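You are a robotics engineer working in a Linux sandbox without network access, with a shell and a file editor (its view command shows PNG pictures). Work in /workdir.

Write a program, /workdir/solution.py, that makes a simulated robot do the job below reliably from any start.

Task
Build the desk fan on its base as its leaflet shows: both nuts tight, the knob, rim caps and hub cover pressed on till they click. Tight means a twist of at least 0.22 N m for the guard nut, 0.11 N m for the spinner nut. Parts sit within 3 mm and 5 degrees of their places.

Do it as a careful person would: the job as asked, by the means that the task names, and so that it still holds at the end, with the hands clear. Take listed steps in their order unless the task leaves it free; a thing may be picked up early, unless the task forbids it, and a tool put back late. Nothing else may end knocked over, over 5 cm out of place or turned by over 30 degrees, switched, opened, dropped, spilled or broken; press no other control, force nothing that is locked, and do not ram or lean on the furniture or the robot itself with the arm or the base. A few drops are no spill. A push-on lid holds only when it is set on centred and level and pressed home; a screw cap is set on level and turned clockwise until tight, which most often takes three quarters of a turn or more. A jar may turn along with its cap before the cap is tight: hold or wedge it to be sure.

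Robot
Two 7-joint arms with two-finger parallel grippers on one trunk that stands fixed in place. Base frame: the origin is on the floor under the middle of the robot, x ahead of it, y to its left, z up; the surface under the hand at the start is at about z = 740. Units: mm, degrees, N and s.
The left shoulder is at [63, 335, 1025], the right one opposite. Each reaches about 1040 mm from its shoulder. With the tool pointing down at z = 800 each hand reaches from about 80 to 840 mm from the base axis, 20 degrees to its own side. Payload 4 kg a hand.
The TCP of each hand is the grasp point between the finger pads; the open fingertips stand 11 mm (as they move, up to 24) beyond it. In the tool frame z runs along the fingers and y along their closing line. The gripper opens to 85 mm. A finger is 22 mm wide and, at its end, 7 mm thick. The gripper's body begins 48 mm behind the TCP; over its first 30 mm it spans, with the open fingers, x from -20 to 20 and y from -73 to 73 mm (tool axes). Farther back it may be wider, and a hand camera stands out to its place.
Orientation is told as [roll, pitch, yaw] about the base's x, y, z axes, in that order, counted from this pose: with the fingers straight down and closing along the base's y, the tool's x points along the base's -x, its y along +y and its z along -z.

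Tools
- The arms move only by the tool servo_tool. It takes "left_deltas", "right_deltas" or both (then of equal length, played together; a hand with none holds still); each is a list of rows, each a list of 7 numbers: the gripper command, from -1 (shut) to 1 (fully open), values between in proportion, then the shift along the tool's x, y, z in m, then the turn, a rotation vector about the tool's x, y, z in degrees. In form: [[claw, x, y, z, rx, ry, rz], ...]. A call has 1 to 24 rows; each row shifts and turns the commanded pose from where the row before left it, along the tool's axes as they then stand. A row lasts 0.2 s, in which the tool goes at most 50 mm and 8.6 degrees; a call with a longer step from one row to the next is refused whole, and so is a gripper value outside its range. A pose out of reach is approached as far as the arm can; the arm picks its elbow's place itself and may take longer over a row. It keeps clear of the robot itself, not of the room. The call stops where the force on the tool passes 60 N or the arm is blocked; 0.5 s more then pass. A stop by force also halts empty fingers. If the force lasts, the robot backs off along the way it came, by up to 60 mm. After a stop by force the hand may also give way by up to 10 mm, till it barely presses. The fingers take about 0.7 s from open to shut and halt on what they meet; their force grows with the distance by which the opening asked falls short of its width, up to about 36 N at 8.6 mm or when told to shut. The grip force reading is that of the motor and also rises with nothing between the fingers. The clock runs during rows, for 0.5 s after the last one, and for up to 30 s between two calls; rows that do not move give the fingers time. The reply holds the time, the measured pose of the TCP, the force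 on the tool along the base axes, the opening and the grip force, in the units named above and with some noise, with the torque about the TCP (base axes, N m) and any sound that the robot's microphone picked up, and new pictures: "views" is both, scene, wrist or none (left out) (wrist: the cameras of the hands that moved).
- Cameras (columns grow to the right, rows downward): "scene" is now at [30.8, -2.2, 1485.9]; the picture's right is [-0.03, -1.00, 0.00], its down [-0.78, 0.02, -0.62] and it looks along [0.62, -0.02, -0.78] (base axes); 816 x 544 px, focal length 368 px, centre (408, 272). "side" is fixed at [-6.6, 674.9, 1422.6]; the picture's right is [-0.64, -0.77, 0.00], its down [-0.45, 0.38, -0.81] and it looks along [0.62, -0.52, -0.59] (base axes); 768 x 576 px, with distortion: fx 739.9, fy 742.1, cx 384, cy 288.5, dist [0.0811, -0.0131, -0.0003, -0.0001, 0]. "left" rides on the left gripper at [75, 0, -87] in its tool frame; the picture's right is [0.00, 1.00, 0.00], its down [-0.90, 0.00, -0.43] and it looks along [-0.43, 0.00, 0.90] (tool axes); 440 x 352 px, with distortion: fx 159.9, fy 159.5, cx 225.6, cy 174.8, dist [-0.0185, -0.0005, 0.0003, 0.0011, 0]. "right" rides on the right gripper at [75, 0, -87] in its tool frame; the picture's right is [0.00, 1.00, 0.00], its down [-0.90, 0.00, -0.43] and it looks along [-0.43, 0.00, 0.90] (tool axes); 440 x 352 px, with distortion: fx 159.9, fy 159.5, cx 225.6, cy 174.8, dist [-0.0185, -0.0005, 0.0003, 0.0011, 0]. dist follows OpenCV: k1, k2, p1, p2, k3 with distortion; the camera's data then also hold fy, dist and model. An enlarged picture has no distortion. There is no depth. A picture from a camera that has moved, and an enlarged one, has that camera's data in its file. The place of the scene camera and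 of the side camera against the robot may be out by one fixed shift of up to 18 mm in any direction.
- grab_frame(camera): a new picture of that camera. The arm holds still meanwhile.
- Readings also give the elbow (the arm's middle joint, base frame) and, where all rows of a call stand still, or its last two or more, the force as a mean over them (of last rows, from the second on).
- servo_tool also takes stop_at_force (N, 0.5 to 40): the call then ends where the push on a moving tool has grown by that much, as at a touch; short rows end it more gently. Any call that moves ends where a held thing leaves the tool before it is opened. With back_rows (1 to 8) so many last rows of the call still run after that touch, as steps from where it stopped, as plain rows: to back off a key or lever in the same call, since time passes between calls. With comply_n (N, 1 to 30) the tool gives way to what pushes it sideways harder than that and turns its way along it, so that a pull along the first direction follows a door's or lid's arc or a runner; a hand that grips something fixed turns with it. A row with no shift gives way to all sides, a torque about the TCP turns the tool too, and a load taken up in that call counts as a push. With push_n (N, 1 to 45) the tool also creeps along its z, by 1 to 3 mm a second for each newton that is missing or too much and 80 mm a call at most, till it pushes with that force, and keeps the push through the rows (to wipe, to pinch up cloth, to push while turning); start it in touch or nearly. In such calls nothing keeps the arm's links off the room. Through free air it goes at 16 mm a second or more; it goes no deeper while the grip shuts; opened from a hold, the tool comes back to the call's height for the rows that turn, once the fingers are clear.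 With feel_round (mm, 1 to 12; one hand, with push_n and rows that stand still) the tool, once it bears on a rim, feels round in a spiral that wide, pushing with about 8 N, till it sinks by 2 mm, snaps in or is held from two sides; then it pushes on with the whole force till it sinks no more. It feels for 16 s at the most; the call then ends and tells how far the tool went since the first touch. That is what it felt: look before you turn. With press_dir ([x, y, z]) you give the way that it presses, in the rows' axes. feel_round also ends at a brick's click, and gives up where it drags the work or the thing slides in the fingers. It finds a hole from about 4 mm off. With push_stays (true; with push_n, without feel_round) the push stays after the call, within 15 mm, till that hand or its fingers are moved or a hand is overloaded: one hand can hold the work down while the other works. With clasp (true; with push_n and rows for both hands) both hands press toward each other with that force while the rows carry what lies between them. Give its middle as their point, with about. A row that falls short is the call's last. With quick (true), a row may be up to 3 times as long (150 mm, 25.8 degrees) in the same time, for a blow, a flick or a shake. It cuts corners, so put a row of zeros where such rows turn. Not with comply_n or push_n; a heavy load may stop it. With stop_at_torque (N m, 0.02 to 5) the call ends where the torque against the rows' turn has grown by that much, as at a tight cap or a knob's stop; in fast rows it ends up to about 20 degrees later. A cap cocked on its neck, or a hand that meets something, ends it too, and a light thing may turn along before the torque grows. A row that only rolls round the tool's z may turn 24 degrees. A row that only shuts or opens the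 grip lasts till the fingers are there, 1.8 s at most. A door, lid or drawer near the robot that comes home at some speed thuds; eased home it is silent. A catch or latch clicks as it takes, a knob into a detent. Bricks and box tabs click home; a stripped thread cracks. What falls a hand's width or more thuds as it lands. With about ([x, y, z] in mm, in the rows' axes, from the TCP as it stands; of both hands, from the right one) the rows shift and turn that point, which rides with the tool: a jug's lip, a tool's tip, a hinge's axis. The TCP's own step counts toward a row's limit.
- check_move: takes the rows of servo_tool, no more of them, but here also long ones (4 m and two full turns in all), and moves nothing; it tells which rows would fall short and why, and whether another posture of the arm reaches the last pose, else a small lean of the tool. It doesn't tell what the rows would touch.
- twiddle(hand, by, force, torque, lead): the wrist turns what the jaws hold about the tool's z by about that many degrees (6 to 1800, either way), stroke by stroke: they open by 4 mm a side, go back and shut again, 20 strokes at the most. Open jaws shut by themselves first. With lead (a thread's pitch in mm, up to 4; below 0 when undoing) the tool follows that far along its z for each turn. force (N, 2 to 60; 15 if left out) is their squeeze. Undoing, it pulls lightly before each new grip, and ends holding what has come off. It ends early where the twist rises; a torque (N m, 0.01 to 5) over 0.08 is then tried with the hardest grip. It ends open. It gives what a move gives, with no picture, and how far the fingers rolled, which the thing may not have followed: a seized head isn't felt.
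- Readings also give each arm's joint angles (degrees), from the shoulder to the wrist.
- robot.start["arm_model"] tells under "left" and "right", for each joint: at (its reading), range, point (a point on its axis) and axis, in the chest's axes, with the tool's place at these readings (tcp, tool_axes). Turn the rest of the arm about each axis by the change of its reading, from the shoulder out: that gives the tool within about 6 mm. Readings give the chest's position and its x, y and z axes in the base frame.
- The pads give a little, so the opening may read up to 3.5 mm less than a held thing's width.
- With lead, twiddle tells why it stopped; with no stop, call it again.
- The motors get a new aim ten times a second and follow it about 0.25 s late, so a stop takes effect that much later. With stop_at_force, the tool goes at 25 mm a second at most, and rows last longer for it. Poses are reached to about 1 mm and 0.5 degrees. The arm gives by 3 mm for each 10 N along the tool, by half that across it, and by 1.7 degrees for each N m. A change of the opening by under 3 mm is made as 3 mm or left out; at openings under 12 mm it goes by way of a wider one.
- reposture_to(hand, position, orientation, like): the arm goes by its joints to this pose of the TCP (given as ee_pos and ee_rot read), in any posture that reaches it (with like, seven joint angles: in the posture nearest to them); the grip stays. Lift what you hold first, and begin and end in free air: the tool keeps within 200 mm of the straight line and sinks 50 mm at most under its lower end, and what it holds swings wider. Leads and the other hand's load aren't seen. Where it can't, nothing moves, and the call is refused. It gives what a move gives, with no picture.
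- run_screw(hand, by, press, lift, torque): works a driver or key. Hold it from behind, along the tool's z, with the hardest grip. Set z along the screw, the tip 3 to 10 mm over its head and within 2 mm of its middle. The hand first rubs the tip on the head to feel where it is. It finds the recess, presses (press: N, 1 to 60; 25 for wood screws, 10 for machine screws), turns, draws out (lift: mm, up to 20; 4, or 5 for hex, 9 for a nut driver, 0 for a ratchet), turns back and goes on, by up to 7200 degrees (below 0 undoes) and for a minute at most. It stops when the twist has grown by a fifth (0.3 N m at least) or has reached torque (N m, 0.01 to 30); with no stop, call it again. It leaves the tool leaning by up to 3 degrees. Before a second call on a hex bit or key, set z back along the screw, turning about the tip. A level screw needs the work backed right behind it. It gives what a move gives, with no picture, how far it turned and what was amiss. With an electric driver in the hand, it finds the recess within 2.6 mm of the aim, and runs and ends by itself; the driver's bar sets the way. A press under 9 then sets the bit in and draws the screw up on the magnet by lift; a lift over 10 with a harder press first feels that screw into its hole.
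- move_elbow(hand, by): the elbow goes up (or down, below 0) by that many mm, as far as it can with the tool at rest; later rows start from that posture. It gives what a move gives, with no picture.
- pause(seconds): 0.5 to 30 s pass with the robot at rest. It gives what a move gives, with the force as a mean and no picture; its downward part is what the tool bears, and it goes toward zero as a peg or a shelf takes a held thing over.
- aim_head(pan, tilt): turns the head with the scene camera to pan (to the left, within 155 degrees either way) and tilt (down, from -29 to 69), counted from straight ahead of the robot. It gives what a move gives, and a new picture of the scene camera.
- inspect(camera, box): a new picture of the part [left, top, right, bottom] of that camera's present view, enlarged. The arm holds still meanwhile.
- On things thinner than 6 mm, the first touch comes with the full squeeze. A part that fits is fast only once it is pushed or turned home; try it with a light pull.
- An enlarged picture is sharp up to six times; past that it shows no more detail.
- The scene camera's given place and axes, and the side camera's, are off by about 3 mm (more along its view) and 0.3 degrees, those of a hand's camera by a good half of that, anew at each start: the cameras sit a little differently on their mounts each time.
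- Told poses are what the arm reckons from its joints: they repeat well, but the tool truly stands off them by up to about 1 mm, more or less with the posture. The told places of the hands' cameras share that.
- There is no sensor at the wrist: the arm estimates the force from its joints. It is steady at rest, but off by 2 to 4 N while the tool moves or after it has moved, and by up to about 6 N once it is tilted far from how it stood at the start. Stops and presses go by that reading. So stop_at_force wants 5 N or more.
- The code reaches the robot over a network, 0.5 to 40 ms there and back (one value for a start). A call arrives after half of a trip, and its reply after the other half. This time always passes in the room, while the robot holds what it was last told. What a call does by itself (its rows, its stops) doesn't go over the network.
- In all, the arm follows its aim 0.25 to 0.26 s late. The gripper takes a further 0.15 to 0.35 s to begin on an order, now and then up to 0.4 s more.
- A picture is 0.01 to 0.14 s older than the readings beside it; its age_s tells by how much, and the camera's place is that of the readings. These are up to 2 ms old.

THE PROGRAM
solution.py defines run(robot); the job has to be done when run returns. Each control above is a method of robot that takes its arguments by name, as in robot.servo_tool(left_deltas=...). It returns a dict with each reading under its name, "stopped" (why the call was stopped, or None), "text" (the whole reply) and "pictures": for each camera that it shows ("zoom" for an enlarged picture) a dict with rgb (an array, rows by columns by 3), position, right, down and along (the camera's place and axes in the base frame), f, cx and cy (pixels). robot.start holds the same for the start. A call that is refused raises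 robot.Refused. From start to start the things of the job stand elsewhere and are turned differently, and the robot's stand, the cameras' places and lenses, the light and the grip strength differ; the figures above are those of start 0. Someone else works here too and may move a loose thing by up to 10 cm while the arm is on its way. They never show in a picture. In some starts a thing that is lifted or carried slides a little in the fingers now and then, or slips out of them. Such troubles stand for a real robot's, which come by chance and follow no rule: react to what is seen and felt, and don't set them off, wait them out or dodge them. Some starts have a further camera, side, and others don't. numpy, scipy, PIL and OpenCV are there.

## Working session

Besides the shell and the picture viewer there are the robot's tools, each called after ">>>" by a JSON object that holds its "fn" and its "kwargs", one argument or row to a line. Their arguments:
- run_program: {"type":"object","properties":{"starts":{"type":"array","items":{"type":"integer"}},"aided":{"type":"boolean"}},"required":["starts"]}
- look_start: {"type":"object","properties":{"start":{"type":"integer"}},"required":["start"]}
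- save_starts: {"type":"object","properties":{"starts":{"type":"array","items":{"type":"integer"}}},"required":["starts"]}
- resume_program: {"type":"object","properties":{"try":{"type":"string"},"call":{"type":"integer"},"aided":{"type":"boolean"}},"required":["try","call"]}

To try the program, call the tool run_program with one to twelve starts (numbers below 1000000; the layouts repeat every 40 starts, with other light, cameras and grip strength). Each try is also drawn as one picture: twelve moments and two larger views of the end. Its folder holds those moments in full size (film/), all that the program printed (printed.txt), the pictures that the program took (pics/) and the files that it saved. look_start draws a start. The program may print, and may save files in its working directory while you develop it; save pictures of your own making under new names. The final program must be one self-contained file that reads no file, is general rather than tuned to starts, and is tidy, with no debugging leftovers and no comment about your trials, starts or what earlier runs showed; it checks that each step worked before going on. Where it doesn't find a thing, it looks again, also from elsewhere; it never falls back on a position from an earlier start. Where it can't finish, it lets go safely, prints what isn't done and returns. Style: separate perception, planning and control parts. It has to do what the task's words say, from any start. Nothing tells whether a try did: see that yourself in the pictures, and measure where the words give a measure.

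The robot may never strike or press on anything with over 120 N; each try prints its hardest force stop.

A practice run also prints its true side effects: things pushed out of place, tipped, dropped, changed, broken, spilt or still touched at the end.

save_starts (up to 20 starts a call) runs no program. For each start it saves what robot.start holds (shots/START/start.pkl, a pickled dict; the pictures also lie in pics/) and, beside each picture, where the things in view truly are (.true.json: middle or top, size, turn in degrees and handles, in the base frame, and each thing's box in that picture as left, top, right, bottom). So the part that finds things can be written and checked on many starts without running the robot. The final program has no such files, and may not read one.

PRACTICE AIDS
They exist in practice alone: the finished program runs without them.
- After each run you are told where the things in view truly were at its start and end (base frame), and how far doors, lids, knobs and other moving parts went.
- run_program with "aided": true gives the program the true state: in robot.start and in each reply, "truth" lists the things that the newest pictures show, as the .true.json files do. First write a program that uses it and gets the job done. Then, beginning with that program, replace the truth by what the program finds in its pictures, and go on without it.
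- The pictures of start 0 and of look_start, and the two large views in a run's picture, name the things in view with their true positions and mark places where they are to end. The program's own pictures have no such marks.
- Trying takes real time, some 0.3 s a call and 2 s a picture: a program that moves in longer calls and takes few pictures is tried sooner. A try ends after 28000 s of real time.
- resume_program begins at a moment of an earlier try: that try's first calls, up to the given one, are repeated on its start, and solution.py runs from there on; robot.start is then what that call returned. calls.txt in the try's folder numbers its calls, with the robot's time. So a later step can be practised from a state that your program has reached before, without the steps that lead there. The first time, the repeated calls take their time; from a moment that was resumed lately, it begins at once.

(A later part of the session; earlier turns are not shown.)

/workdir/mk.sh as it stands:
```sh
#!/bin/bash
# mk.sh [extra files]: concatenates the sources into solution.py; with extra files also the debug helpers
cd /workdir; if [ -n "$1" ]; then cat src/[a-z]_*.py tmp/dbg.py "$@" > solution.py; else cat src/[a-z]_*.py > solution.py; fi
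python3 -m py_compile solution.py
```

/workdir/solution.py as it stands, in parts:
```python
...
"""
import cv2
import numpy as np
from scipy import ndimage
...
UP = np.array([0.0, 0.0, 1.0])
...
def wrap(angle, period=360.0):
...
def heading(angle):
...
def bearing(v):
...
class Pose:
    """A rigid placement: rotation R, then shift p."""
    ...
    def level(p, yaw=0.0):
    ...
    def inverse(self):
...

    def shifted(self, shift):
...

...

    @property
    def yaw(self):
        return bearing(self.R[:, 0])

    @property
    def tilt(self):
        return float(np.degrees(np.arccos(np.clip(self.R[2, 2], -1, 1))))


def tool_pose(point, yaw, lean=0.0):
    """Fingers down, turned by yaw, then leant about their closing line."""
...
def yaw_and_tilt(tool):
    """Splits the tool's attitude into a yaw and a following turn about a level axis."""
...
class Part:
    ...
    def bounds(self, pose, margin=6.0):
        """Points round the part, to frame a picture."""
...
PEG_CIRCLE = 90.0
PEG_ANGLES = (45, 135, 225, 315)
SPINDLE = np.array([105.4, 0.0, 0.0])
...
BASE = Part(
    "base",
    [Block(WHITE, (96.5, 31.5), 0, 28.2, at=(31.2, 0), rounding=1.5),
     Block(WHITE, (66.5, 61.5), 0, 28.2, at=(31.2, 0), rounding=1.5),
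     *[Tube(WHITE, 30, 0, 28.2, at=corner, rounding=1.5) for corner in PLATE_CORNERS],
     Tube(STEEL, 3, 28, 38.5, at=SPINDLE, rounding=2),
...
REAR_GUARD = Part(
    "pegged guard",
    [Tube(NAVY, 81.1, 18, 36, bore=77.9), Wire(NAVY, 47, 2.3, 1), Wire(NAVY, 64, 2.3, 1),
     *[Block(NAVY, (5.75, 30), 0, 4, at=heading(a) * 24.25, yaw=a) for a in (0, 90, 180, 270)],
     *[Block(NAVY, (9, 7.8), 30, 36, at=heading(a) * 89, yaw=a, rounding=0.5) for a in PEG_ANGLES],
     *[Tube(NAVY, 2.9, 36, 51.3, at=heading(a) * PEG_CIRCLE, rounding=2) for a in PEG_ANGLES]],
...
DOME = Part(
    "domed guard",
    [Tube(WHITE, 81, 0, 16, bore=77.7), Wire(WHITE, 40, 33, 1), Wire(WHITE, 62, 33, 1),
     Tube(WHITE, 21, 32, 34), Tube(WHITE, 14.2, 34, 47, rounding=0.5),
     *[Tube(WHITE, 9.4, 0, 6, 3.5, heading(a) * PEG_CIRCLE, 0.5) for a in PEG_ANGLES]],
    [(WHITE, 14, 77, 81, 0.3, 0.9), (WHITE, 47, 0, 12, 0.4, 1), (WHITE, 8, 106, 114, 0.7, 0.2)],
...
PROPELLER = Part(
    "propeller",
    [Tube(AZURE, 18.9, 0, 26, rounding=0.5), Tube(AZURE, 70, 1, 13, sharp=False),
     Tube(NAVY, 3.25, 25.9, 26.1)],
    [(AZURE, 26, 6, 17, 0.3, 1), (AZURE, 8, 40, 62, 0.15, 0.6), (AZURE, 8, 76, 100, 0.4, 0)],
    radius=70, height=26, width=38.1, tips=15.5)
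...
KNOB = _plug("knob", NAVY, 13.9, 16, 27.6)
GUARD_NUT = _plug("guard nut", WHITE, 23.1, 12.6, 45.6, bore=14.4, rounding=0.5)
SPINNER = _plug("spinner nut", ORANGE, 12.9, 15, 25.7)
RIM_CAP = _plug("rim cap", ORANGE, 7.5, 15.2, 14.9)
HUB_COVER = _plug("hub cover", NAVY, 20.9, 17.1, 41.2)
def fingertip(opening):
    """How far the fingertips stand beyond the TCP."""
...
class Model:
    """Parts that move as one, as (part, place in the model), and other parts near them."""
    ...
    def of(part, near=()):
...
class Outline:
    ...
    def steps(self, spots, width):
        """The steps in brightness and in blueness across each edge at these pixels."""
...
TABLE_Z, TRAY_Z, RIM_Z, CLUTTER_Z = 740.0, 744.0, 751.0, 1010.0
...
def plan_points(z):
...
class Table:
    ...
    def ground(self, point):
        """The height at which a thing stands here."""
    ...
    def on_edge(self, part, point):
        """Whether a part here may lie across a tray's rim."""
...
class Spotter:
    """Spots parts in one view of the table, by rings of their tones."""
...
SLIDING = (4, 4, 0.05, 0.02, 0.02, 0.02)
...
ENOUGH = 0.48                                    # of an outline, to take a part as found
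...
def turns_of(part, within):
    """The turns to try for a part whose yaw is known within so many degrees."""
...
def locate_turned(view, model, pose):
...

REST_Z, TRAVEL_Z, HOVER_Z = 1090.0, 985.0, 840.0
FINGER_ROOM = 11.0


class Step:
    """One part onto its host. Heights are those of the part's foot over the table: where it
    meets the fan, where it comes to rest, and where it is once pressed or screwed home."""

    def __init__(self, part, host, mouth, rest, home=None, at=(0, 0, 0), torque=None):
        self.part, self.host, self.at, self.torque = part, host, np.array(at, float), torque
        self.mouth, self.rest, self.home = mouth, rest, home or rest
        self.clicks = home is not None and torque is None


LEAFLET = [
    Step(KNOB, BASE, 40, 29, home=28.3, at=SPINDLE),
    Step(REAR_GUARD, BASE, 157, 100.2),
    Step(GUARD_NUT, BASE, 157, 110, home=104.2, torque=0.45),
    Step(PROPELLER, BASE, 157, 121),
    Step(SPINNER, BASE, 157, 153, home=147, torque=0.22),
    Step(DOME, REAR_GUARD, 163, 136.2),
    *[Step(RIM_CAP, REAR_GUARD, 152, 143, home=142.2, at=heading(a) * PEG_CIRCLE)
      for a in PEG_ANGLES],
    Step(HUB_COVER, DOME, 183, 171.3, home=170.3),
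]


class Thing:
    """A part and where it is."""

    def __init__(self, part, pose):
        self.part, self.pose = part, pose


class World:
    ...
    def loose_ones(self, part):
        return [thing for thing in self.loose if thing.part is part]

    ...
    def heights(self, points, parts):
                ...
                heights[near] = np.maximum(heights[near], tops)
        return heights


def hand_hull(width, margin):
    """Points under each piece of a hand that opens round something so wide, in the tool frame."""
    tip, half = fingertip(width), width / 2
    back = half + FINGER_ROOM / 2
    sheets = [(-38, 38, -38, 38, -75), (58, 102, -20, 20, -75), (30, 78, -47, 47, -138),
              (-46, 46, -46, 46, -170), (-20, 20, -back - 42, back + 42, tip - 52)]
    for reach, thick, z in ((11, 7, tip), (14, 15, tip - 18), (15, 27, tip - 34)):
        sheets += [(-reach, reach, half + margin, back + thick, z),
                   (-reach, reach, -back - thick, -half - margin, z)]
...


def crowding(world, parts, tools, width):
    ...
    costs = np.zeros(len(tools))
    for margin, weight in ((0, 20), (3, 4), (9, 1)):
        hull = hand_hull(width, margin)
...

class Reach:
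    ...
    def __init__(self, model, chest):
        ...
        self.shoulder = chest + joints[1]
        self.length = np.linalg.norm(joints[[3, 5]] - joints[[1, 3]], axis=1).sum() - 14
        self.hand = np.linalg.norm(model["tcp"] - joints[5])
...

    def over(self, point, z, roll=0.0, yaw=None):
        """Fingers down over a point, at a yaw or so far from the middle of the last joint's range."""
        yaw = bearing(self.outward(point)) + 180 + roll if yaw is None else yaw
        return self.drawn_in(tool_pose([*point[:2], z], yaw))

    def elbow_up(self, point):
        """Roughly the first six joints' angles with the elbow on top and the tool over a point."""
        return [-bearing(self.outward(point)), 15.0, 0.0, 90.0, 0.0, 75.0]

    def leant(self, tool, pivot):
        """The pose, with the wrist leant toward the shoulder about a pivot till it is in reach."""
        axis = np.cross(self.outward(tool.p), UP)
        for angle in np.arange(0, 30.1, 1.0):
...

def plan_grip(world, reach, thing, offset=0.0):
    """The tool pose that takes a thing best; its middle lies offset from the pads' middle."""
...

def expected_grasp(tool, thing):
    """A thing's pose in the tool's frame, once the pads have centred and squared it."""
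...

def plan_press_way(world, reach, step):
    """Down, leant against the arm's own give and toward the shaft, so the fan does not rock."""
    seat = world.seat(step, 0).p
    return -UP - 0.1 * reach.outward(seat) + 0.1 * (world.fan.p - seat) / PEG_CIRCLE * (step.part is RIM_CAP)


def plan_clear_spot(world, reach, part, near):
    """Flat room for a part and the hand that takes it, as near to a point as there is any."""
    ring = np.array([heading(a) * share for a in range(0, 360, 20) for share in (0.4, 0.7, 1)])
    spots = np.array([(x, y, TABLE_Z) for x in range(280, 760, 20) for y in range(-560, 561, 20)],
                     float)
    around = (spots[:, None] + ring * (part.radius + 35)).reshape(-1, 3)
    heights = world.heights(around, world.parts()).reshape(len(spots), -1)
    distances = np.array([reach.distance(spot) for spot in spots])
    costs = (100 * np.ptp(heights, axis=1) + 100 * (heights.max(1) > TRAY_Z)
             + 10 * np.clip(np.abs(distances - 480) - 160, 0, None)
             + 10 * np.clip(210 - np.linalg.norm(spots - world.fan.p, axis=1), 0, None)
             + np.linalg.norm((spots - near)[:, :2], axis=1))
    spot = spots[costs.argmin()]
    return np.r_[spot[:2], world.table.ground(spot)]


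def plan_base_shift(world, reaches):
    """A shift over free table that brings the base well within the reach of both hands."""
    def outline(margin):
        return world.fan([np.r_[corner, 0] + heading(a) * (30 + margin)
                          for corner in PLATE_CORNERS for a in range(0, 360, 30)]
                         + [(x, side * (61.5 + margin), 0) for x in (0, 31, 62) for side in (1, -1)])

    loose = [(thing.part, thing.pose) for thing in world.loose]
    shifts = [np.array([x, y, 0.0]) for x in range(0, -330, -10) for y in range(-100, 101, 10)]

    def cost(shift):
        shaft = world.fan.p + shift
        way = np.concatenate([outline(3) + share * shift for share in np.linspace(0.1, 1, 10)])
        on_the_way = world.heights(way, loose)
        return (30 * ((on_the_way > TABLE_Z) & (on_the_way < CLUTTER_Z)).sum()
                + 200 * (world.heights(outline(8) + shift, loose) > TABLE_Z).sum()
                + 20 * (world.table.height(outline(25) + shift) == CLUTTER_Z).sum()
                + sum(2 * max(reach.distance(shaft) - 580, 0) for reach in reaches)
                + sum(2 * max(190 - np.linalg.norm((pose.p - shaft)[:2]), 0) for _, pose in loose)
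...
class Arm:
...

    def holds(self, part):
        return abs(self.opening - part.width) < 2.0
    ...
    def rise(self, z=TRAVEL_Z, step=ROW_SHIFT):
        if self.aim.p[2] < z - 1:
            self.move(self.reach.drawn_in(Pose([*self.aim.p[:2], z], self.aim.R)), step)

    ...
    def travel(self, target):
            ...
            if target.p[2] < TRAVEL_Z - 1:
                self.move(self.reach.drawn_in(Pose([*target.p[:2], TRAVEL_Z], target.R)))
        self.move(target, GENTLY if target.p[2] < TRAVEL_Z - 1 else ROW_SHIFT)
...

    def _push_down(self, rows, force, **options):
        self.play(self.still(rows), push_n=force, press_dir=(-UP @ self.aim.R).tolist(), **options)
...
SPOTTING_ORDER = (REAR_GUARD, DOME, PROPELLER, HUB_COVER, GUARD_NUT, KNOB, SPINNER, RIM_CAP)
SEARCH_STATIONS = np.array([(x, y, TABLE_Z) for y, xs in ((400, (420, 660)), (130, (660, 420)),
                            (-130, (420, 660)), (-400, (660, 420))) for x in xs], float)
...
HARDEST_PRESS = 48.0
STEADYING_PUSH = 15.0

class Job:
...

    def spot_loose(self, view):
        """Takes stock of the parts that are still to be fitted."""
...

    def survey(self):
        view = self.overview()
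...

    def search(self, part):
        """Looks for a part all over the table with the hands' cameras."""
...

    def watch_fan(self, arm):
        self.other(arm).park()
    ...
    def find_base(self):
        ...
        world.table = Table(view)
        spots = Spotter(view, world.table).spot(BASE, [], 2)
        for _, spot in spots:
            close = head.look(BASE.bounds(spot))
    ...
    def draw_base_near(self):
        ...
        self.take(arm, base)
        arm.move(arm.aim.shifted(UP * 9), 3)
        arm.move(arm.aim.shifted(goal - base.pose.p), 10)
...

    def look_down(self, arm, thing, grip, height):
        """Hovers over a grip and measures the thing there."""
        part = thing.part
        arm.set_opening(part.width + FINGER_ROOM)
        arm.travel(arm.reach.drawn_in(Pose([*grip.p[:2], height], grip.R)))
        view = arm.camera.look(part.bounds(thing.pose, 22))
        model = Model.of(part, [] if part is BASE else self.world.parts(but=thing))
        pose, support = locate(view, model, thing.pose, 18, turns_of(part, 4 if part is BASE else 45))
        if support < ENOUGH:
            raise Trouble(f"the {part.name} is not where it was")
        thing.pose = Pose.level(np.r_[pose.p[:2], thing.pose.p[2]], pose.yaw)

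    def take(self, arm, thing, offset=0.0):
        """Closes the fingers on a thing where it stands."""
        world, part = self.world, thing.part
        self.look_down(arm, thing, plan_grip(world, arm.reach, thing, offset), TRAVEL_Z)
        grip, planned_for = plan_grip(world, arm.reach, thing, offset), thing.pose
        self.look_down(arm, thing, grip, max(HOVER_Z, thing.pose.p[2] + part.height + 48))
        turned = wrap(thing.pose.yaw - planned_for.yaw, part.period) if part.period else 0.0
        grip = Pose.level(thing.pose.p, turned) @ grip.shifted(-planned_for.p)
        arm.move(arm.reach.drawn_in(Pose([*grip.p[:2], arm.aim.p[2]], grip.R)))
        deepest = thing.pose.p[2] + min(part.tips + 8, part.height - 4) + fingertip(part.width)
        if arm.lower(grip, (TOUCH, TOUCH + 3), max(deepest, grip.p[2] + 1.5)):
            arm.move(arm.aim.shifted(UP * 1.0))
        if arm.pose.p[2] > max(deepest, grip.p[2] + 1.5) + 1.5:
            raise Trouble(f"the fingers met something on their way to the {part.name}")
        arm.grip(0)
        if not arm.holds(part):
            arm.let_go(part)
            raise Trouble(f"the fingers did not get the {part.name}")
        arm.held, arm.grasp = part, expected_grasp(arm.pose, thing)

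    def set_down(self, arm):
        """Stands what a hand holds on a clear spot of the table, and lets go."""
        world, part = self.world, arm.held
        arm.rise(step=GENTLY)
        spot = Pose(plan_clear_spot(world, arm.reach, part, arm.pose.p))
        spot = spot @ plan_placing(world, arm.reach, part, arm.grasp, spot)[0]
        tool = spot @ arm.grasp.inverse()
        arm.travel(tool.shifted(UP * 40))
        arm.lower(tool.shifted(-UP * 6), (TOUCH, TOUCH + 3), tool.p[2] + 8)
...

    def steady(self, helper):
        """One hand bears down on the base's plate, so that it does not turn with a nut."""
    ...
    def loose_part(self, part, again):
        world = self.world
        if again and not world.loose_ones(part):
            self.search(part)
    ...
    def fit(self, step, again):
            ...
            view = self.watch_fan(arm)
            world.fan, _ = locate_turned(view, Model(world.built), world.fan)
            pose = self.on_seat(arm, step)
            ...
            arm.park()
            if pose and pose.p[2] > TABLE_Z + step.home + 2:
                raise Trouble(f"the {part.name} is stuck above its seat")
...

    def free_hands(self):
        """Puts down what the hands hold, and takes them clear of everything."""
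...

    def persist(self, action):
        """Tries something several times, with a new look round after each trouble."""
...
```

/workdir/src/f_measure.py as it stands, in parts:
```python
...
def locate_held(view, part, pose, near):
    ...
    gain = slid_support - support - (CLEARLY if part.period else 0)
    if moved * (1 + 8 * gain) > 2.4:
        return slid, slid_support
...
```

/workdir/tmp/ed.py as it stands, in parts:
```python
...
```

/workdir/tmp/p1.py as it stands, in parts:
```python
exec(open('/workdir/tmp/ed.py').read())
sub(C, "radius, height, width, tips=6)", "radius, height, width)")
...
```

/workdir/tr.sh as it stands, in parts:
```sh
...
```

```bash
cd /workdir && cat > tmp/p2.py <<'EOF'
exec(open('/workdir/tmp/ed.py').read())
sub(F, "    if moved * (1 + 8 * gain) > 2.4:", "    if moved > 2.1 and moved * (1 + 8 * gain) > 2.4:")
between(G, "REST_Z, TRAVEL_Z", "class Thing:", '''REST_Z, TRAVEL_Z, HOVER_Z = 1090.0, 985.0, 840.0
FINGER_ROOM = 11.0
FLATTEST_LEAN = 70.0
CROWDED = 20.0                                   # the cost of a hand that touches something


class Step:
    """One part onto its host. Heights are those of the part's foot over the table: where it
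    meets the fan, where it has surely entered, where it comes to rest, and where it is once
    pressed or screwed home."""

    def __init__(self, part, host, mouth, sunk, rest, home=None, at=(0, 0, 0), torque=None):
        self.part, self.host, self.at, self.torque = part, host, np.array(at, float), torque
        self.mouth, self.sunk, self.rest, self.home = mouth, sunk, rest, home or rest
        self.clicks = home is not None and torque is None


LEAFLET = [
    Step(KNOB, BASE, 40, 35, 29, home=28.3, at=SPINDLE),
    Step(REAR_GUARD, BASE, 157, 102, 100.2),
    Step(GUARD_NUT, BASE, 157, 113.5, 110, home=104.2, torque=0.45),
    Step(PROPELLER, BASE, 157, 131, 121),
    Step(SPINNER, BASE, 157, 154.9, 153, home=147, torque=0.22),
    Step(DOME, REAR_GUARD, 163, 146, 136.2),
    *[Step(RIM_CAP, REAR_GUARD, 152, 147.5, 143, home=142.2, at=heading(a) * PEG_CIRCLE)
      for a in PEG_ANGLES],
    Step(HUB_COVER, DOME, 183, 177, 171.3, home=170.3),
]


''')
sub(G, "if thing.part is part]", "if thing.part.upright is part]")
sub(G, '''        return heights


def hand_hull''', '''        return heights

    def relief(self):
        """The heights of the known parts by cell of the plan, without their thin pieces."""
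        points = plan_points(TABLE_Z)
        heights = self.heights(points.reshape(-1, 3), self.parts()).reshape(points.shape[:2])
        heights = ndimage.grey_opening(heights, 5)
        return np.where((RIM_Z < heights) & (heights < CLUTTER_Z), heights, 0)


def hand_hull''')
sub(G, '''              (-46, 46, -46, 46, -170), (-20, 20, -back - 42, back + 42, tip - 52)]''',
       '''              (-46, 46, -46, 46, -170), (-50, 50, -50, 50, -240), (-60, 60, -60, 60, -310),
              (-20, 20, -back - 42, back + 42, tip - 52)]''')
sub(G, "((0, 20), (3, 4), (9, 1))", "((0, CROWDED), (3, 4), (9, 1))")
sub(G, ".sum() - 14", ".sum() - 19")
between(G, "    def over(self", "    def elbow_up", '''    def over(self, point, z, roll=0.0, yaw=None):
        """Fingers down over a point, at a yaw or this far from the middle of the wrist's range."""
        yaw = bearing(self.outward(point)) + 180 + roll if yaw is None else yaw
        return self.drawn_in(tool_pose([*point[:2], z], yaw))

    def above(self, tool, z):
        """The pose at another height. A hand that lies almost level points down there."""
        if tool.tilt < 190 - FLATTEST_LEAN:
            return self.over(tool.p, z, yaw=yaw_and_tilt(tool)[0])
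        return self.drawn_in(Pose([*tool.p[:2], z], tool.R))

''')
between(G, "def plan_grip(", "def expected_grasp", '''def _best_grip(world, reach, thing, offset, leans):
    """Of the grips with this offset and these leans, the best and its cost."""
    part, pose = thing.part, thing.pose
    holds = part.holds or [Pose.level((0, 0, 0), yaw) for yaw in range(0, 360, 10)]
    over_rim = RIM_Z + 1.5 - pose.p[2]
    tips = [part.tips] + ([over_rim] if part.tips < over_rim < part.height - 3 else [])
    tools, costs = [], []
    for height, hold, lean in itertools.product(tips, holds, leans):
        slope = np.sin(np.radians(lean))
        between = pose(hold.p + UP * (height + 11 * abs(slope) - offset * slope))
        tool = tool_pose(between, pose.yaw + hold.yaw, lean)
        tool = reach.leant(tool @ Pose((offset, 0, -fingertip(part.width))), between)
        askew = abs(tool.R[2, 1]) * max(part.width, 30)
        sag = 3 * abs(tool.R[:, 0] @ pose.R[:, 0]) * (part is BASE)
        wrong_end = abs(hold.yaw) / 30 * (part is part.upright.lying)
        tools.append(tool)
        costs.append(reach.strain(tool) + 3 * askew + 40 * (1 + tool.R[2, 2]) + sag + wrong_end
                     + height - part.tips)
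    others = [(other, at) for other, at in world.parts(but=thing)
              if other is not BASE or part is not BASE]
    costs += crowding(world, others, tools, part.width)
    return tools[costs.argmin()], costs.min()


def plan_grip(world, reach, thing, offset=0.0):
    """The tool pose that takes a thing best; its middle lies offset from the pads' middle.

    A fallen plug is taken so that the hand can lean far over with it. The hand also leans
    to get at a plug that stands close to something tall.
    """
    part = thing.part
    lean = -15 if part is part.upright.inverted else 0
    grips = [_best_grip(world, reach, thing, 5.5 if part.fallen else offset, [lean])]
    if part.upright.socket and grips[0][1] > 2 * CROWDED:
        grips.append(_best_grip(world, reach, thing, 0.0, [-35, -20, 20, 35]))
    return min(grips, key=lambda grip: grip[1])[0]


''')
between(G, "def plan_press_way", "def plan_base_shift", '''def plan_press_way(world, reach, step):
    """Down, leant against the arm's own give and toward the shaft, so the fan does not rock."""
    seat = world.seat(step, 0).p
    inward = (world.fan.p - seat) / PEG_CIRCLE * (step.part is RIM_CAP)
    return -UP - 0.1 * reach.outward(seat) + 0.1 * inward


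def clear_spots(world, reach, part, near, distances):
    """Places with flat room for a part and a hand, at such distances from the shoulder.

    Those nearest to a point come first.
    """
    ring = np.array([heading(a) * share for a in range(0, 360, 20) for share in (0.4, 0.7, 1)])
    spots = np.array([(x, y, TABLE_Z) for x in range(280, 760, 20) for y in range(-560, 561, 20)])
    around = (spots[:, None] + ring * (part.radius + 35)).reshape(-1, 3)
    heights = world.heights(around, world.parts()).reshape(len(spots), -1)
    away = np.array([reach.distance(spot) for spot in spots])
    costs = (100 * np.ptp(heights, axis=1) + 100 * (heights.max(1) > TRAY_Z)
             + 10 * np.abs(away - np.clip(away, *distances))
             + 10 * np.clip(210 - np.linalg.norm(spots - world.fan.p, axis=1), 0, None)
             + np.linalg.norm((spots - near)[:, :2], axis=1))
    return [np.r_[spot[:2], world.table.ground(spot)] for spot in spots[np.argsort(costs)[:60]]]


def plan_righting(world, reach, part, grasp, near):
    """A tool pose that sets a fallen plug down a quarter turn nearer to upright, and the thing
    that it is then. None where the grasp or the room does not allow that."""
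    plug = part.upright
    stance, top = (plug, -grasp.R[:, 0]) if part is plug.lying else (plug.lying, -grasp.R[:, 2])
    lean = np.degrees(np.arctan2(top[0], -top[2])) % 360 - 90 * stance.fallen
    if lean > FLATTEST_LEAN + 26:
        return None
    from_middle = Pose(-grasp(UP * part.height / 2))
    spots = [Pose.level(spot, bearing(reach.outward(spot)) + 180)
             for spot in clear_spots(world, reach, part, near, (540, 680))]
    tools = [tool_pose(spot(UP * stance.height / 2), spot.yaw, min(lean, FLATTEST_LEAN))
             @ from_middle for spot in spots]
    costs = crowding(world, world.parts(), [tool.shifted(UP * 6) for tool in tools], part.width)
    best = np.argmin(costs + np.arange(len(costs)) / 10)
    return (tools[best], Thing(stance, spots[best])) if costs[best] < 2 * CROWDED else None


def plan_setting_down(world, reach, part, grasp, near):
    """A tool pose that sets a held part down in the clear, and the thing that it is then."""
    righting = part.fallen and plan_righting(world, reach, part, grasp, near)
    if righting:
        return righting
    spot = Pose(clear_spots(world, reach, part, near, (320, 640))[0])
    if part is part.upright.lying:
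        across = bearing(reach.outward(spot.p)) + 90
        spot = Pose.level(spot.p, across)
    else:
        spot = spot @ plan_placing(world, reach, part, grasp, spot)[0]
    return spot @ grasp.inverse(), Thing(part, spot)


''')
sub(A, "import cv2\n", "import itertools\n\nimport cv2\n")

# ---------------- control
sub(H, '''    def holds(self, part):''', '''    @property
    def is_gripping(self):
        """Whether something keeps the fingers wider than they were told."""
        return self.opening > (self.claw + 1) * 42.5 + 2.0

    def holds(self, part):''')
sub(H, "self.move(self.reach.drawn_in(Pose([*self.aim.p[:2], z], self.aim.R)), step)", "self.move(self.reach.above(self.aim, z), step)")
sub(H, "self.move(self.reach.drawn_in(Pose([*target.p[:2], TRAVEL_Z], target.R)))", "self.move(self.reach.above(target, TRAVEL_Z))")
sub(H, '''    def _push_down(self''', '''    def is_caught(self):
        """Eases off and pulls lightly: tells whether the held part is fast on something."""
        self.play(self.rows_to(self.pose.shifted(UP * 2.5), 2.5) + self.still())
        start = self.aim
        if not self.feel(start.shifted(UP * 10), 6, step=1.5):
            return False
        self.play(self.rows_to(start, 2.5))
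        return True

    def _push_down(self''')

# ---------------- job
between(Z, "SEARCH_STATIONS =", "STEADYING_PUSH", '''SEARCH_STATIONS = np.array([(420, 400), (660, 400), (660, 130), (420, 130),
                            (420, -130), (660, -130), (660, -400), (420, -400)])
PRESS_DEPTHS = range(8, 42, 3)
HARDEST_PRESS = 50.0
''')
between(Z, "    def spot_loose", "    def survey", '''    def missing(self, part):
        """How many of a part are still to be fitted, but are not known to lie anywhere."""
        return sum(step.part is part for step in self.steps) - len(self.world.loose_ones(part))

    def pending(self):
        """The next part, as it would stand on its seat."""
        return [(step.part, self.world.seat(step, step.rest)) for step in self.steps[:1]]

    def fan_model(self):
        """The fan so far. Its next part hides some of it: in the fingers, or maybe on its seat."""
        world = self.world
        held = [(arm.held, arm.pose @ arm.grasp) for arm in self.arms if arm.held]
        maybe = [(part, world.fan.inverse() @ pose) for part, pose in self.pending() if not held]
        return Model(world.built, held, maybe)

    def spot_loose(self, view):
        """Takes stock of the parts that are still to be fitted."""
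        world = self.world
        spotter, world.loose = Spotter(view, world.table), []
        for part in SPOTTING_ORDER:
            spots = spotter.spot(part, world.parts(), self.missing(part))
            world.loose += [Thing(part, spot) for spot in spots]

''')
between(Z, "    def search(self", "    def watch_fan", '''    def look_for(self, arm, part):
        """One more of a part in the view of a hand's camera: on the table, or on other things."""
        world, view = self.world, arm.camera.look()
        for relief in (None, world.relief()):
            known = world.parts() + self.pending() * (part.radius < 30)
            for spot in Spotter(view, world.table, relief).spot(part, known, 3):
                close = arm.camera.look(part.bounds(spot, 22))
                stance, pose, support = locate_loose(close, part, spot, world.parts())
                if support > ENOUGH and all(np.linalg.norm((pose.p - other.pose.p)[:2]) > 12
                                            for other in world.loose_ones(part)):
                    return Thing(stance, pose)
        return None

    def search(self, part):
        """Looks for one more of a part with the hands' cameras: round the fan, then all over."""
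        tour = [(self.world.fan.p, roll) for roll in (0, 110, -110)]
        for station, roll in tour + [(np.r_[spot, TABLE_Z], 0) for spot in SEARCH_STATIONS]:
            arm = self.nearest_arm(station)
            self.other(arm).park()
            arm.set_opening(85)
            arm.travel(arm.reach.over(station, TRAVEL_Z + 30, roll))
            thing = self.look_for(arm, part)
            if thing:
                return self.world.loose.append(thing)

    def find_fan(self, camera):
        """Measures the fan where it stood, else within a hand's breadth of there."""
        world = self.world
        for reach, turned in ((10, 4), (130, 40)):
            view = camera.look(world.fan_bounds(reach))
            pose, support = locate(view, self.fan_model(), world.fan, reach, turns_of(BASE, turned))
            if support > ENOUGH:
                world.fan = pose
                return view
        raise Trouble("the fan is not in sight")

''')
sub(Z, '''        spots = Spotter(view, world.table).spot(BASE, [], 2)
        for _, spot in spots:''', '''        for spot in Spotter(view, world.table).spot(BASE, [], 2):''')
sub(Z, "arm.move(arm.aim.shifted(UP * 9), 3)", "arm.rise(arm.aim.p[2] + 9, 3)")
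between(Z, "    def look_down", "    def steady", '''    def look_down(self, arm, thing, grip, height):
        """Hovers over a grip and measures the thing there, and the stance that it has."""
        part = thing.part
        arm.set_opening(part.width + FINGER_ROOM)
        arm.travel(arm.reach.above(grip, height))
        view = arm.camera.look(part.bounds(thing.pose, 22))
        if part is BASE:
            pose, support = locate(view, Model.of(part), thing.pose, 18, turns_of(part, 4))
        else:
            part, pose, support = locate_loose(view, part, thing.pose, self.world.parts(but=thing))
        if support < ENOUGH:
            raise Trouble(f"the {part.name} is not where it was")
        thing.part, thing.pose = part, Pose.level(np.r_[pose.p[:2], thing.pose.p[2]], pose.yaw)

    def line_up(self, arm, thing, offset):
        """Brings the open hand over a thing, and gives the tool pose that takes it."""
        self.look_down(arm, thing, plan_grip(self.world, arm.reach, thing, offset), TRAVEL_Z)
        for _ in range(3):
            grip, part, pose = plan_grip(self.world, arm.reach, thing, offset), thing.part, thing.pose
            self.look_down(arm, thing, grip, max(HOVER_Z, pose.p[2] + part.height + 48))
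            turned = wrap(thing.pose.yaw - pose.yaw, 360 if part.fallen else part.period or 1e-6)
            if thing.part is part and abs(turned) < 20:
                return Pose.level(thing.pose.p, turned) @ grip.shifted(-pose.p)
        raise Trouble(f"it is not clear how the {thing.part.name} lies")

    def take(self, arm, thing, offset=0.0):
        """Closes the fingers on a thing where it stands."""
        grip, part = self.line_up(arm, thing, offset), thing.part
        arm.move(arm.reach.above(grip, arm.aim.p[2]))
        spare = min(8, part.height - 4 - part.tips)
        low_enough = max(thing.pose.p[2] + part.tips + spare + fingertip(part.width),
                         grip.p[2] + 1.5)
        if arm.lower(grip, (TOUCH, TOUCH + 3), low_enough):
            arm.move(arm.aim.shifted(UP * 1.0))
        if arm.pose.p[2] > low_enough + 1.5:
            raise Trouble(f"the fingers met something on their way to the {part.name}")
        arm.grip(0)
        if not arm.holds(part):
            raise Trouble(f"the fingers did not get the {part.name}")
        arm.held, arm.grasp = part, expected_grasp(arm.pose, thing)

    def set_down(self, arm):
        """Sets what a hand holds on a clear spot of the table, and lets go."""
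        arm.rise(step=GENTLY)
        tool, thing = plan_setting_down(self.world, arm.reach, arm.held, arm.grasp, arm.pose.p)
        arm.travel(tool.shifted(UP * 40))
        arm.lower(tool.shifted(-UP * 6), (TOUCH, TOUCH + 3), tool.p[2] + 10)
        arm.let_go(arm.held)
        self.world.loose.append(thing)
        arm.move(arm.aim.shifted(UP * 45), GENTLY)
        return thing

    def fetch(self, arm, thing, step):
        """Lifts a loose part. One that has fallen over or may lie askew is first stood level."""
        world = self.world
        for _ in range(6):
            self.take(arm, thing, plan_offset(world, arm.reach, step))
            world.loose.remove(thing)
            self.clicks_before, self.presses = self.link.clicks, 0
            arm.rise(max(HOVER_Z, arm.aim.p[2] + 60), GENTLY)
            part, place = thing.part, thing.pose.p
            if not (part.fallen or place[2] > RIM_Z or world.table.on_edge(part, place)):
                return
            thing = self.set_down(arm)
        raise Trouble(f"the {step.part.name} does not stand level")

    # ---- Fitting a part

    def check_grasp(self, arm):
        """Measures how the held part sits in the fingers; tells whether it is seen there."""
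        expected = arm.pose @ arm.grasp
        view = arm.camera.look(arm.held.bounds(expected, 14))
        pose, support = locate_held(view, arm.held, expected, self.world.fan_parts())
        if support > ENOUGH:
            arm.grasp = arm.pose.inverse() @ pose
        return support > ENOUGH

    def check_seat(self, arm, step):
        """Measures the fan from close by a step's seat."""
        world = self.world
        view = arm.camera.look(step.part.bounds(world.seat(step, step.rest - 12), 40))
        pose, support = locate(view, self.fan_model(), world.fan, 5, spread=SLIDING)
        if support > ENOUGH:
            world.fan = pose
        else:
            self.find_fan(arm.camera)

    def insert(self, arm, step, tool_at):
        """Feels the held part down from over its seat; tells whether it has entered."""
        def foot():
            return (arm.pose @ arm.grasp).p[2] - TABLE_Z

        def lower(forces):
            goal = arm.aim.shifted(UP * (tool_at(step.rest - 3).p[2] - arm.aim.p[2]))
            arm.lower(goal, forces, tool_at(step.rest + 1.8).p[2], step=2.5)

        lower((6, 9))
        if foot() > step.sunk and step.part.radius < 30:
            self.check_grasp(arm)
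        if step.sunk < foot() < step.mouth + 3:
            arm.feel_round()
            lower((6,))
        return arm.holds(step.part) and (foot() < step.sunk or arm.is_caught())

    def put_on(self, arm, step):
        """Lowers the held part onto its seat and lets it go there."""
        world, part = self.world, step.part
        turned, _ = plan_placing(world, arm.reach, part, arm.grasp, world.seat(step, step.rest))

        def tool_at(height):
            return world.seat(step, height) @ turned @ arm.grasp.inverse()

        for _ in range(2):
            arm.travel(plan_lookout(arm.reach, part, arm.grasp, tool_at(step.rest)))
            self.find_fan(arm.camera)
            if part.radius < 30:
                arm.travel(tool_at(step.mouth + 22))
            if not self.check_grasp(arm):
                raise Trouble(f"the {part.name} is not seen in the fingers")
            if part.radius < 30:
                self.check_seat(arm, step)
            arm.travel(tool_at(step.mouth + 6))
            if self.insert(arm, step, tool_at):
                arm.let_go(part)
                arm.rise(TABLE_Z + step.mouth + part.height + 45, GENTLY)
                return
            arm.rise(step=GENTLY)
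        raise Trouble(f"the {part.name} does not go onto its seat")

    def on_seat(self, arm, step):
        """The pose of a step's part if it is on its seat. A guard askew there counts as loose."""
        world, part = self.world, step.part
        if step.clicks and self.clicked():
            return world.seat(step, step.home)
        yaw, seat = yaw_and_tilt(arm.aim)[0], world.seat(step, step.rest).p
        if part.radius > 30:
            arm.travel(arm.reach.over(seat, TRAVEL_Z, yaw=yaw))
            view = self.find_fan(arm.camera)
        else:
            arm.travel(arm.reach.over(seat, seat[2] + part.height + 65, yaw=yaw))
            self.check_seat(arm, step)
            view = arm.camera.look(part.bounds(world.seat(step, step.rest), 20))
        low, high = (world.seat(step, height) for height in
                     (step.home, step.sunk if step.clicks else step.rest))
        pose, support = locate_seated(view, part, low, high, world.fan_parts())
        if (support > ENOUGH and np.linalg.norm((pose.p - low.p)[:2]) < 3 and pose.tilt < 2.5
                and low.p[2] - 3 < pose.p[2] < high.p[2] + 3):
            return pose
        if support > ENOUGH and part.period:
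            world.loose = [thing for thing in world.loose if thing.part is not part]
            world.loose.append(Thing(part, pose))
        return None

    def press(self, arm, step):
        """Presses on a part with shut fingers, harder and harder till it clicks."""
        world = self.world
        top = world.seat(step, step.rest).p + UP * (step.part.height + fingertip(0))
        highest = top[2] + step.sunk - step.rest + 1
        arm.set_opening(0)
        arm.travel(tool_pose(top + UP * 12, yaw_and_tilt(arm.aim)[0]))
        arm.lower(arm.aim.shifted(-UP * 18), (6, 9), top[2] + 3, step=2)
        touch, clicks = arm.pose, self.link.clicks
        if not top[2] - 4 < touch.p[2] < highest:
            raise Trouble(f"the {step.part.name} is not felt on its seat")
        way = plan_press_way(world, arm.reach, step)
        for depth in PRESS_DEPTHS:
            stopped = arm.play(arm.rows_to(touch.shifted(way * depth), 2.5) + arm.still(2))
            if stopped or self.link.clicks > clicks or arm.push > HARDEST_PRESS:
                break
        arm.play(arm.rows_to(touch.shifted(UP * 2), 4))
        arm.rise(top[2] + 30, GENTLY)

''')
sub(Z, "if again and not world.loose_ones(part):", "if again and self.missing(part):")
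sub(Z, "locate_turned(view, Model(world.built), world.fan)", "locate_turned(view, self.fan_model(), world.fan)")
sub(Z, "TABLE_Z + step.home + 2:", "TABLE_Z + step.home + 3:")
between(Z, "    def free_hands", "    def persist", '''    def release(self, arm):
        """Opens the fingers, unless they hold a part that can be put down elsewhere."""
        if arm.held is BASE:
            if arm.holds(BASE):
                arm.feel(arm.aim.shifted(-UP * 10), step=2)
            base = arm.pose @ arm.grasp
            self.world.fan = Pose.level([*base.p[:2], TABLE_Z], base.yaw)
        elif arm.held and arm.holds(arm.held):
            return
        arm.held = None
        if arm.is_gripping:
            arm.set_opening(arm.opening + FINGER_ROOM)
        arm.play(arm.still())

    def free_hands(self):
        """Puts down what the hands hold, and takes them clear of everything."""
        for arm in sorted(self.arms, key=lambda arm: arm.lean):
            self.release(arm)
            arm.rise(step=GENTLY)
            if not arm.held:
                arm.park()
        for arm in self.arms:
            if arm.held:
                self.set_down(arm)
                arm.park()

''')
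EOF
python3 tmp/p2.py && ./mk.sh && grep -n "^.\{101,\}" solution.py | cut -c1-140
```

```text
321:    holds=[Pose.level(heading(a) * 79.4, a + side) for a in range(0, 360, 90) for side in (90, -90)])
1187:                         + [(x, side * (61.5 + margin), 0) for x in (0, 31, 62) for side in (1, -1)])
1369:        swing = wrap(bearing(self.reach.outward(target.p)) - bearing(self.reach.outward(self.aim.p)))
1444:        """High over the table, brings the elbow back on top: swung far round, it limits the reach."""
1511:        """One light grip that turns a nut clockwise and follows it down, then back with open jaws."""
1732:            grip, part, pose = plan_grip(self.world, arm.reach, thing, offset), thing.part, thing.pose
```

```bash
cd /workdir && ./tr.sh 031_start36 "put_on" 16; grep -h "o01[4-9]_locate_base" runs/031_start*/trace.txt | sed 's/ cpu.*//; s/  */ /g' | awk '{print}' | cut -c1-150 | head -24
```

```text
[110.8 #65] put_on left knob
[115.8 #68] o013_base [482.6 27.4 740.2] yaw 175.2 s 0.96 moved [0.4 0.1 0. ] err [-0.3 0.1 0.2] yaw 0.2
[119.4 #70] o014_held_knob [377.7 35.5 806.4] yaw 131.0 tilt 0.2 s 1.00 moved [0.8 -1.4 4.5] err [0.7 -1.5 1.4]
[119.4 #70] o015_base [482.7 27.5 740.2] yaw 175.2 s 0.77 moved [0.1 0.2 0. ] err [-0.2 0.2 0.2] yaw 0.2
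[124.0 #73] lowered left touch True at [0.7 -0.2 4.9] F [1.2 -0.6 0.7] foot [378.4 36.1 30.9]
[131.9 #74] servo_tool left stopped in row 2 (left hand): it sank and bears again, or is held from two sides; the comm | p [376.6 37. 792.9] F [0.4 -0.9 0. ] w 27.6
[131.9 #74] FELT ROUND left foot [377.3 35.5 31.1] [0.4 -0.9 0. ] ['the left tool went since the first touch: [-0.7, -0.6, 0.2]', 'stopped in row 2 (left hand): it sank a
[133.0 #75] lowered left touch True at [0.2 0. 5.3] F [-0.4 -0.6 -0.6] foot [377.5 35.5 31. ]
[138.1 #78] o016_base [481.7 27.4 740.2] yaw 175.3 s 0.95 moved [-1. -0.2 0. ] err [-0.2 0.1 0.2] yaw 0.3
[141.7 #80] o017_held_knob [376.4 35.7 806.2] yaw 133.7 tilt 0.2 s 1.00 moved [-0.1 -0.2 4.5] err [0.4 -1.3 2.2]
[141.7 #80] o018_base [481.6 27.7 740.2] yaw 175.3 s 0.81 moved [-0.1 0.4 0. ] err [-0.3 0.4 0.2] yaw 0.3
[146.1 #83] lowered left touch True at [0.6 -0.6 8.5] F [-0.2 -0.5 0.4] foot [377.2 35.8 34.5]
[155.3 #84] servo_tool left stopped in row 2 (left hand): it sank and bears again, or is held from two sides; the comm | p [373.8 36.7 791.6] F [-3.5 -1.3 -0.2] w 27.6
[155.3 #84] FELT ROUND left foot [374.6 34.9 34.4] [-3.5 -1.3 -0.2] ['the left tool went since the first touch: [-2.7, -1.1, 0.0]', 'stopped in row 2 (left hand): it sank
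[156.5 #85] lowered left touch True at [0.2 0.3 8.7] F [-3.3 -1.9 0.1] foot [374.7 35.2 34.5]
[160.6 #86] >>> Trouble: the knob does not go onto its seat.
[ 122.8 #73] o015_locate_base [395.4 0.5 740.1] yaw -179.4 tilt 0.0 s 0.72 moved [ 0.1 0.3 -0. ] err [1.4 1.5 0.1] yaw 0.6
[ 161.4 #97] o018_locate_base [395. 0.3 740.2] yaw -179.5 tilt 0.0 s 0.97 moved [-0.4 -0.2 0. ] err [1. 1.3 0.2] yaw 0.5
[ 124.8 #72] o015_locate_base [484.7 30.3 739.9] yaw -5.3 tilt 0.0 s 0.84 moved [0.8 2.5 0. ] err [-0.4 1.6 -0.1] yaw -0.3
[ 164.8 #97] o018_locate_base [484.3 28.7 739.9] yaw -5.3 tilt 0.1 s 0.95 moved [-0.4 -1.5 -0. ] err [-0.8 -1. -0.1] yaw -0.3
[ 123.8 #75] o015_locate_base [416.7 50.3 740. ] yaw 179.3 tilt 0.0 s 0.73 moved [0.8 0.4 0. ] err [ 0.7 0.8 -0. ] yaw 0.3
[ 158.7 #97] o018_locate_base [415.9 50. 740. ] yaw 179.4 tilt 0.0 s 0.96 moved [-0.8 -0.3 0. ] err [-0.1 0.5 -0. ] yaw 0.4
[ 123.6 #71] o015_locate_base [524.6 -8.3 739.9] yaw -9.4 tilt 0.1 s 0.79 moved [ 0.7 2.5 -0. ] err [-0.8 1.3 -0.1] yaw 0.6
[ 156.1 #92] o016_locate_base [522.3 -10.2 739.9] yaw -9.6 tilt 0.1 s 0.74 moved [-2.3 -1.9 0. ] err [-3.1 -0.1 -0.1] yaw -0.6
[ 160.5 #94] o017_locate_base [524.1 -10.2 739.9] yaw -9.3 tilt 0.1 s 0.93 moved [ 1.8 -0. 0. ] err [-1.3 -0.1 -0.1] yaw -0.3
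[ 166.1 #97] o019_locate_base [524.2 -10.1 739.9] yaw -9.3 tilt 0.1 s 1.00 moved [ 0.1 0.1 -0. ] err [-1.2 0.1 -0.1] yaw -0.3
[ 120.8 #72] o015_locate_base [508.2 -24.1 740. ] yaw 4.8 tilt 0.0 s 0.80 moved [-0. 2.4 -0. ] err [0. 0.6 0. ] yaw -0.2
[ 162.1 #97] o018_locate_base [508.3 -25.9 740. ] yaw 4.7 tilt 0.0 s 0.93 moved [ 0.2 -1.8 -0. ] err [ 0.2 -1.2 0. ] yaw -0.3
[ 134.9 #78] o015_locate_base [447.7 43.4 739.9] yaw 178.7 tilt 0.0 s 0.81 moved [0.9 0.8 0. ] err [ 0.7 1.5 -0.1] yaw 0.7
[ 172.2 #101] o018_locate_base [446.8 42.6 739.9] yaw 178.7 tilt 0.0 s 0.97 moved [-0.9 -0.9 0. ] err [-0.2 0.6 -0.1] yaw 0.7
[ 113.0 #70] o015_locate_base [ 426.4 -108.2 739.9] yaw 174.2 tilt 0.0 s 0.78 moved [ 0.7 -0.3 -0. ] err [ 1.6 0. -0.1] yaw 0.2
[ 153.1 #95] o018_locate_base [ 425.8 -108. 739.9] yaw 174.2 tilt 0.0 s 0.96 moved [-0.6 0.3 0. ] err [ 1. 0.3 -0.1] yaw 0.2
[ 160.2 #91] o014_locate_base [457.3 -20.7 739.9] yaw 177.3 tilt 0.0 s 0.95 moved [ 0.9 2.1 -0. ] err [-0.7 2.9 -0.1] yaw 0.3
[ 168.2 #96] o015_locate_base [458.6 -25.2 739.9] yaw 177.6 tilt 0.0 s 0.88 moved [ 1.3 -4.5 -0. ] err [ 0.6 -1.6 -0.1] yaw 0.6
[ 171.9 #101] o016_locate_base [458.6 -25.2 739.8] yaw 177.7 tilt 0.0 s 0.93 moved [-0. -0. -0.] err [ 0.6 -1.6 -0.2] yaw 0.7
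[ 196.1 #115] o019_locate_base [458. -23. 739.8] yaw 177.4 tilt 0.0 s 0.95 moved [ 0.3 0.1 -0. ] err [ 0.1 0.6 -0.2] yaw 0.4
[ 122.4 #72] o015_locate_base [512.9 -27.1 740. ] yaw -172.2 tilt 0.0 s 0.76 moved [0.5 0.1 0. ] err [ 1.2 -0.4 -0. ] yaw -0.2
[ 160.3 #96] o018_locate_base [512.5 -27.5 740. ] yaw -172.2 tilt 0.0 s 0.96 moved [-0.4 -0.4 0. ] err [ 0.8 -0.8 -0. ] yaw -0.2
[ 131.8 #79] o015_locate_base [486.6 -10.7 739.9] yaw -176.2 tilt 0.0 s 0.73 moved [ 1. 0.3 -0. ] err [ 0.7 0.2 -0.1] yaw -0.2
[ 170.2 #103] o018_locate_base [485.8 -10.6 739.9] yaw -176.2 tilt 0.0 s 0.94 moved [-0.8 0.1 0. ] err [-0.1 0.2 -0.1] yaw -0.2
```

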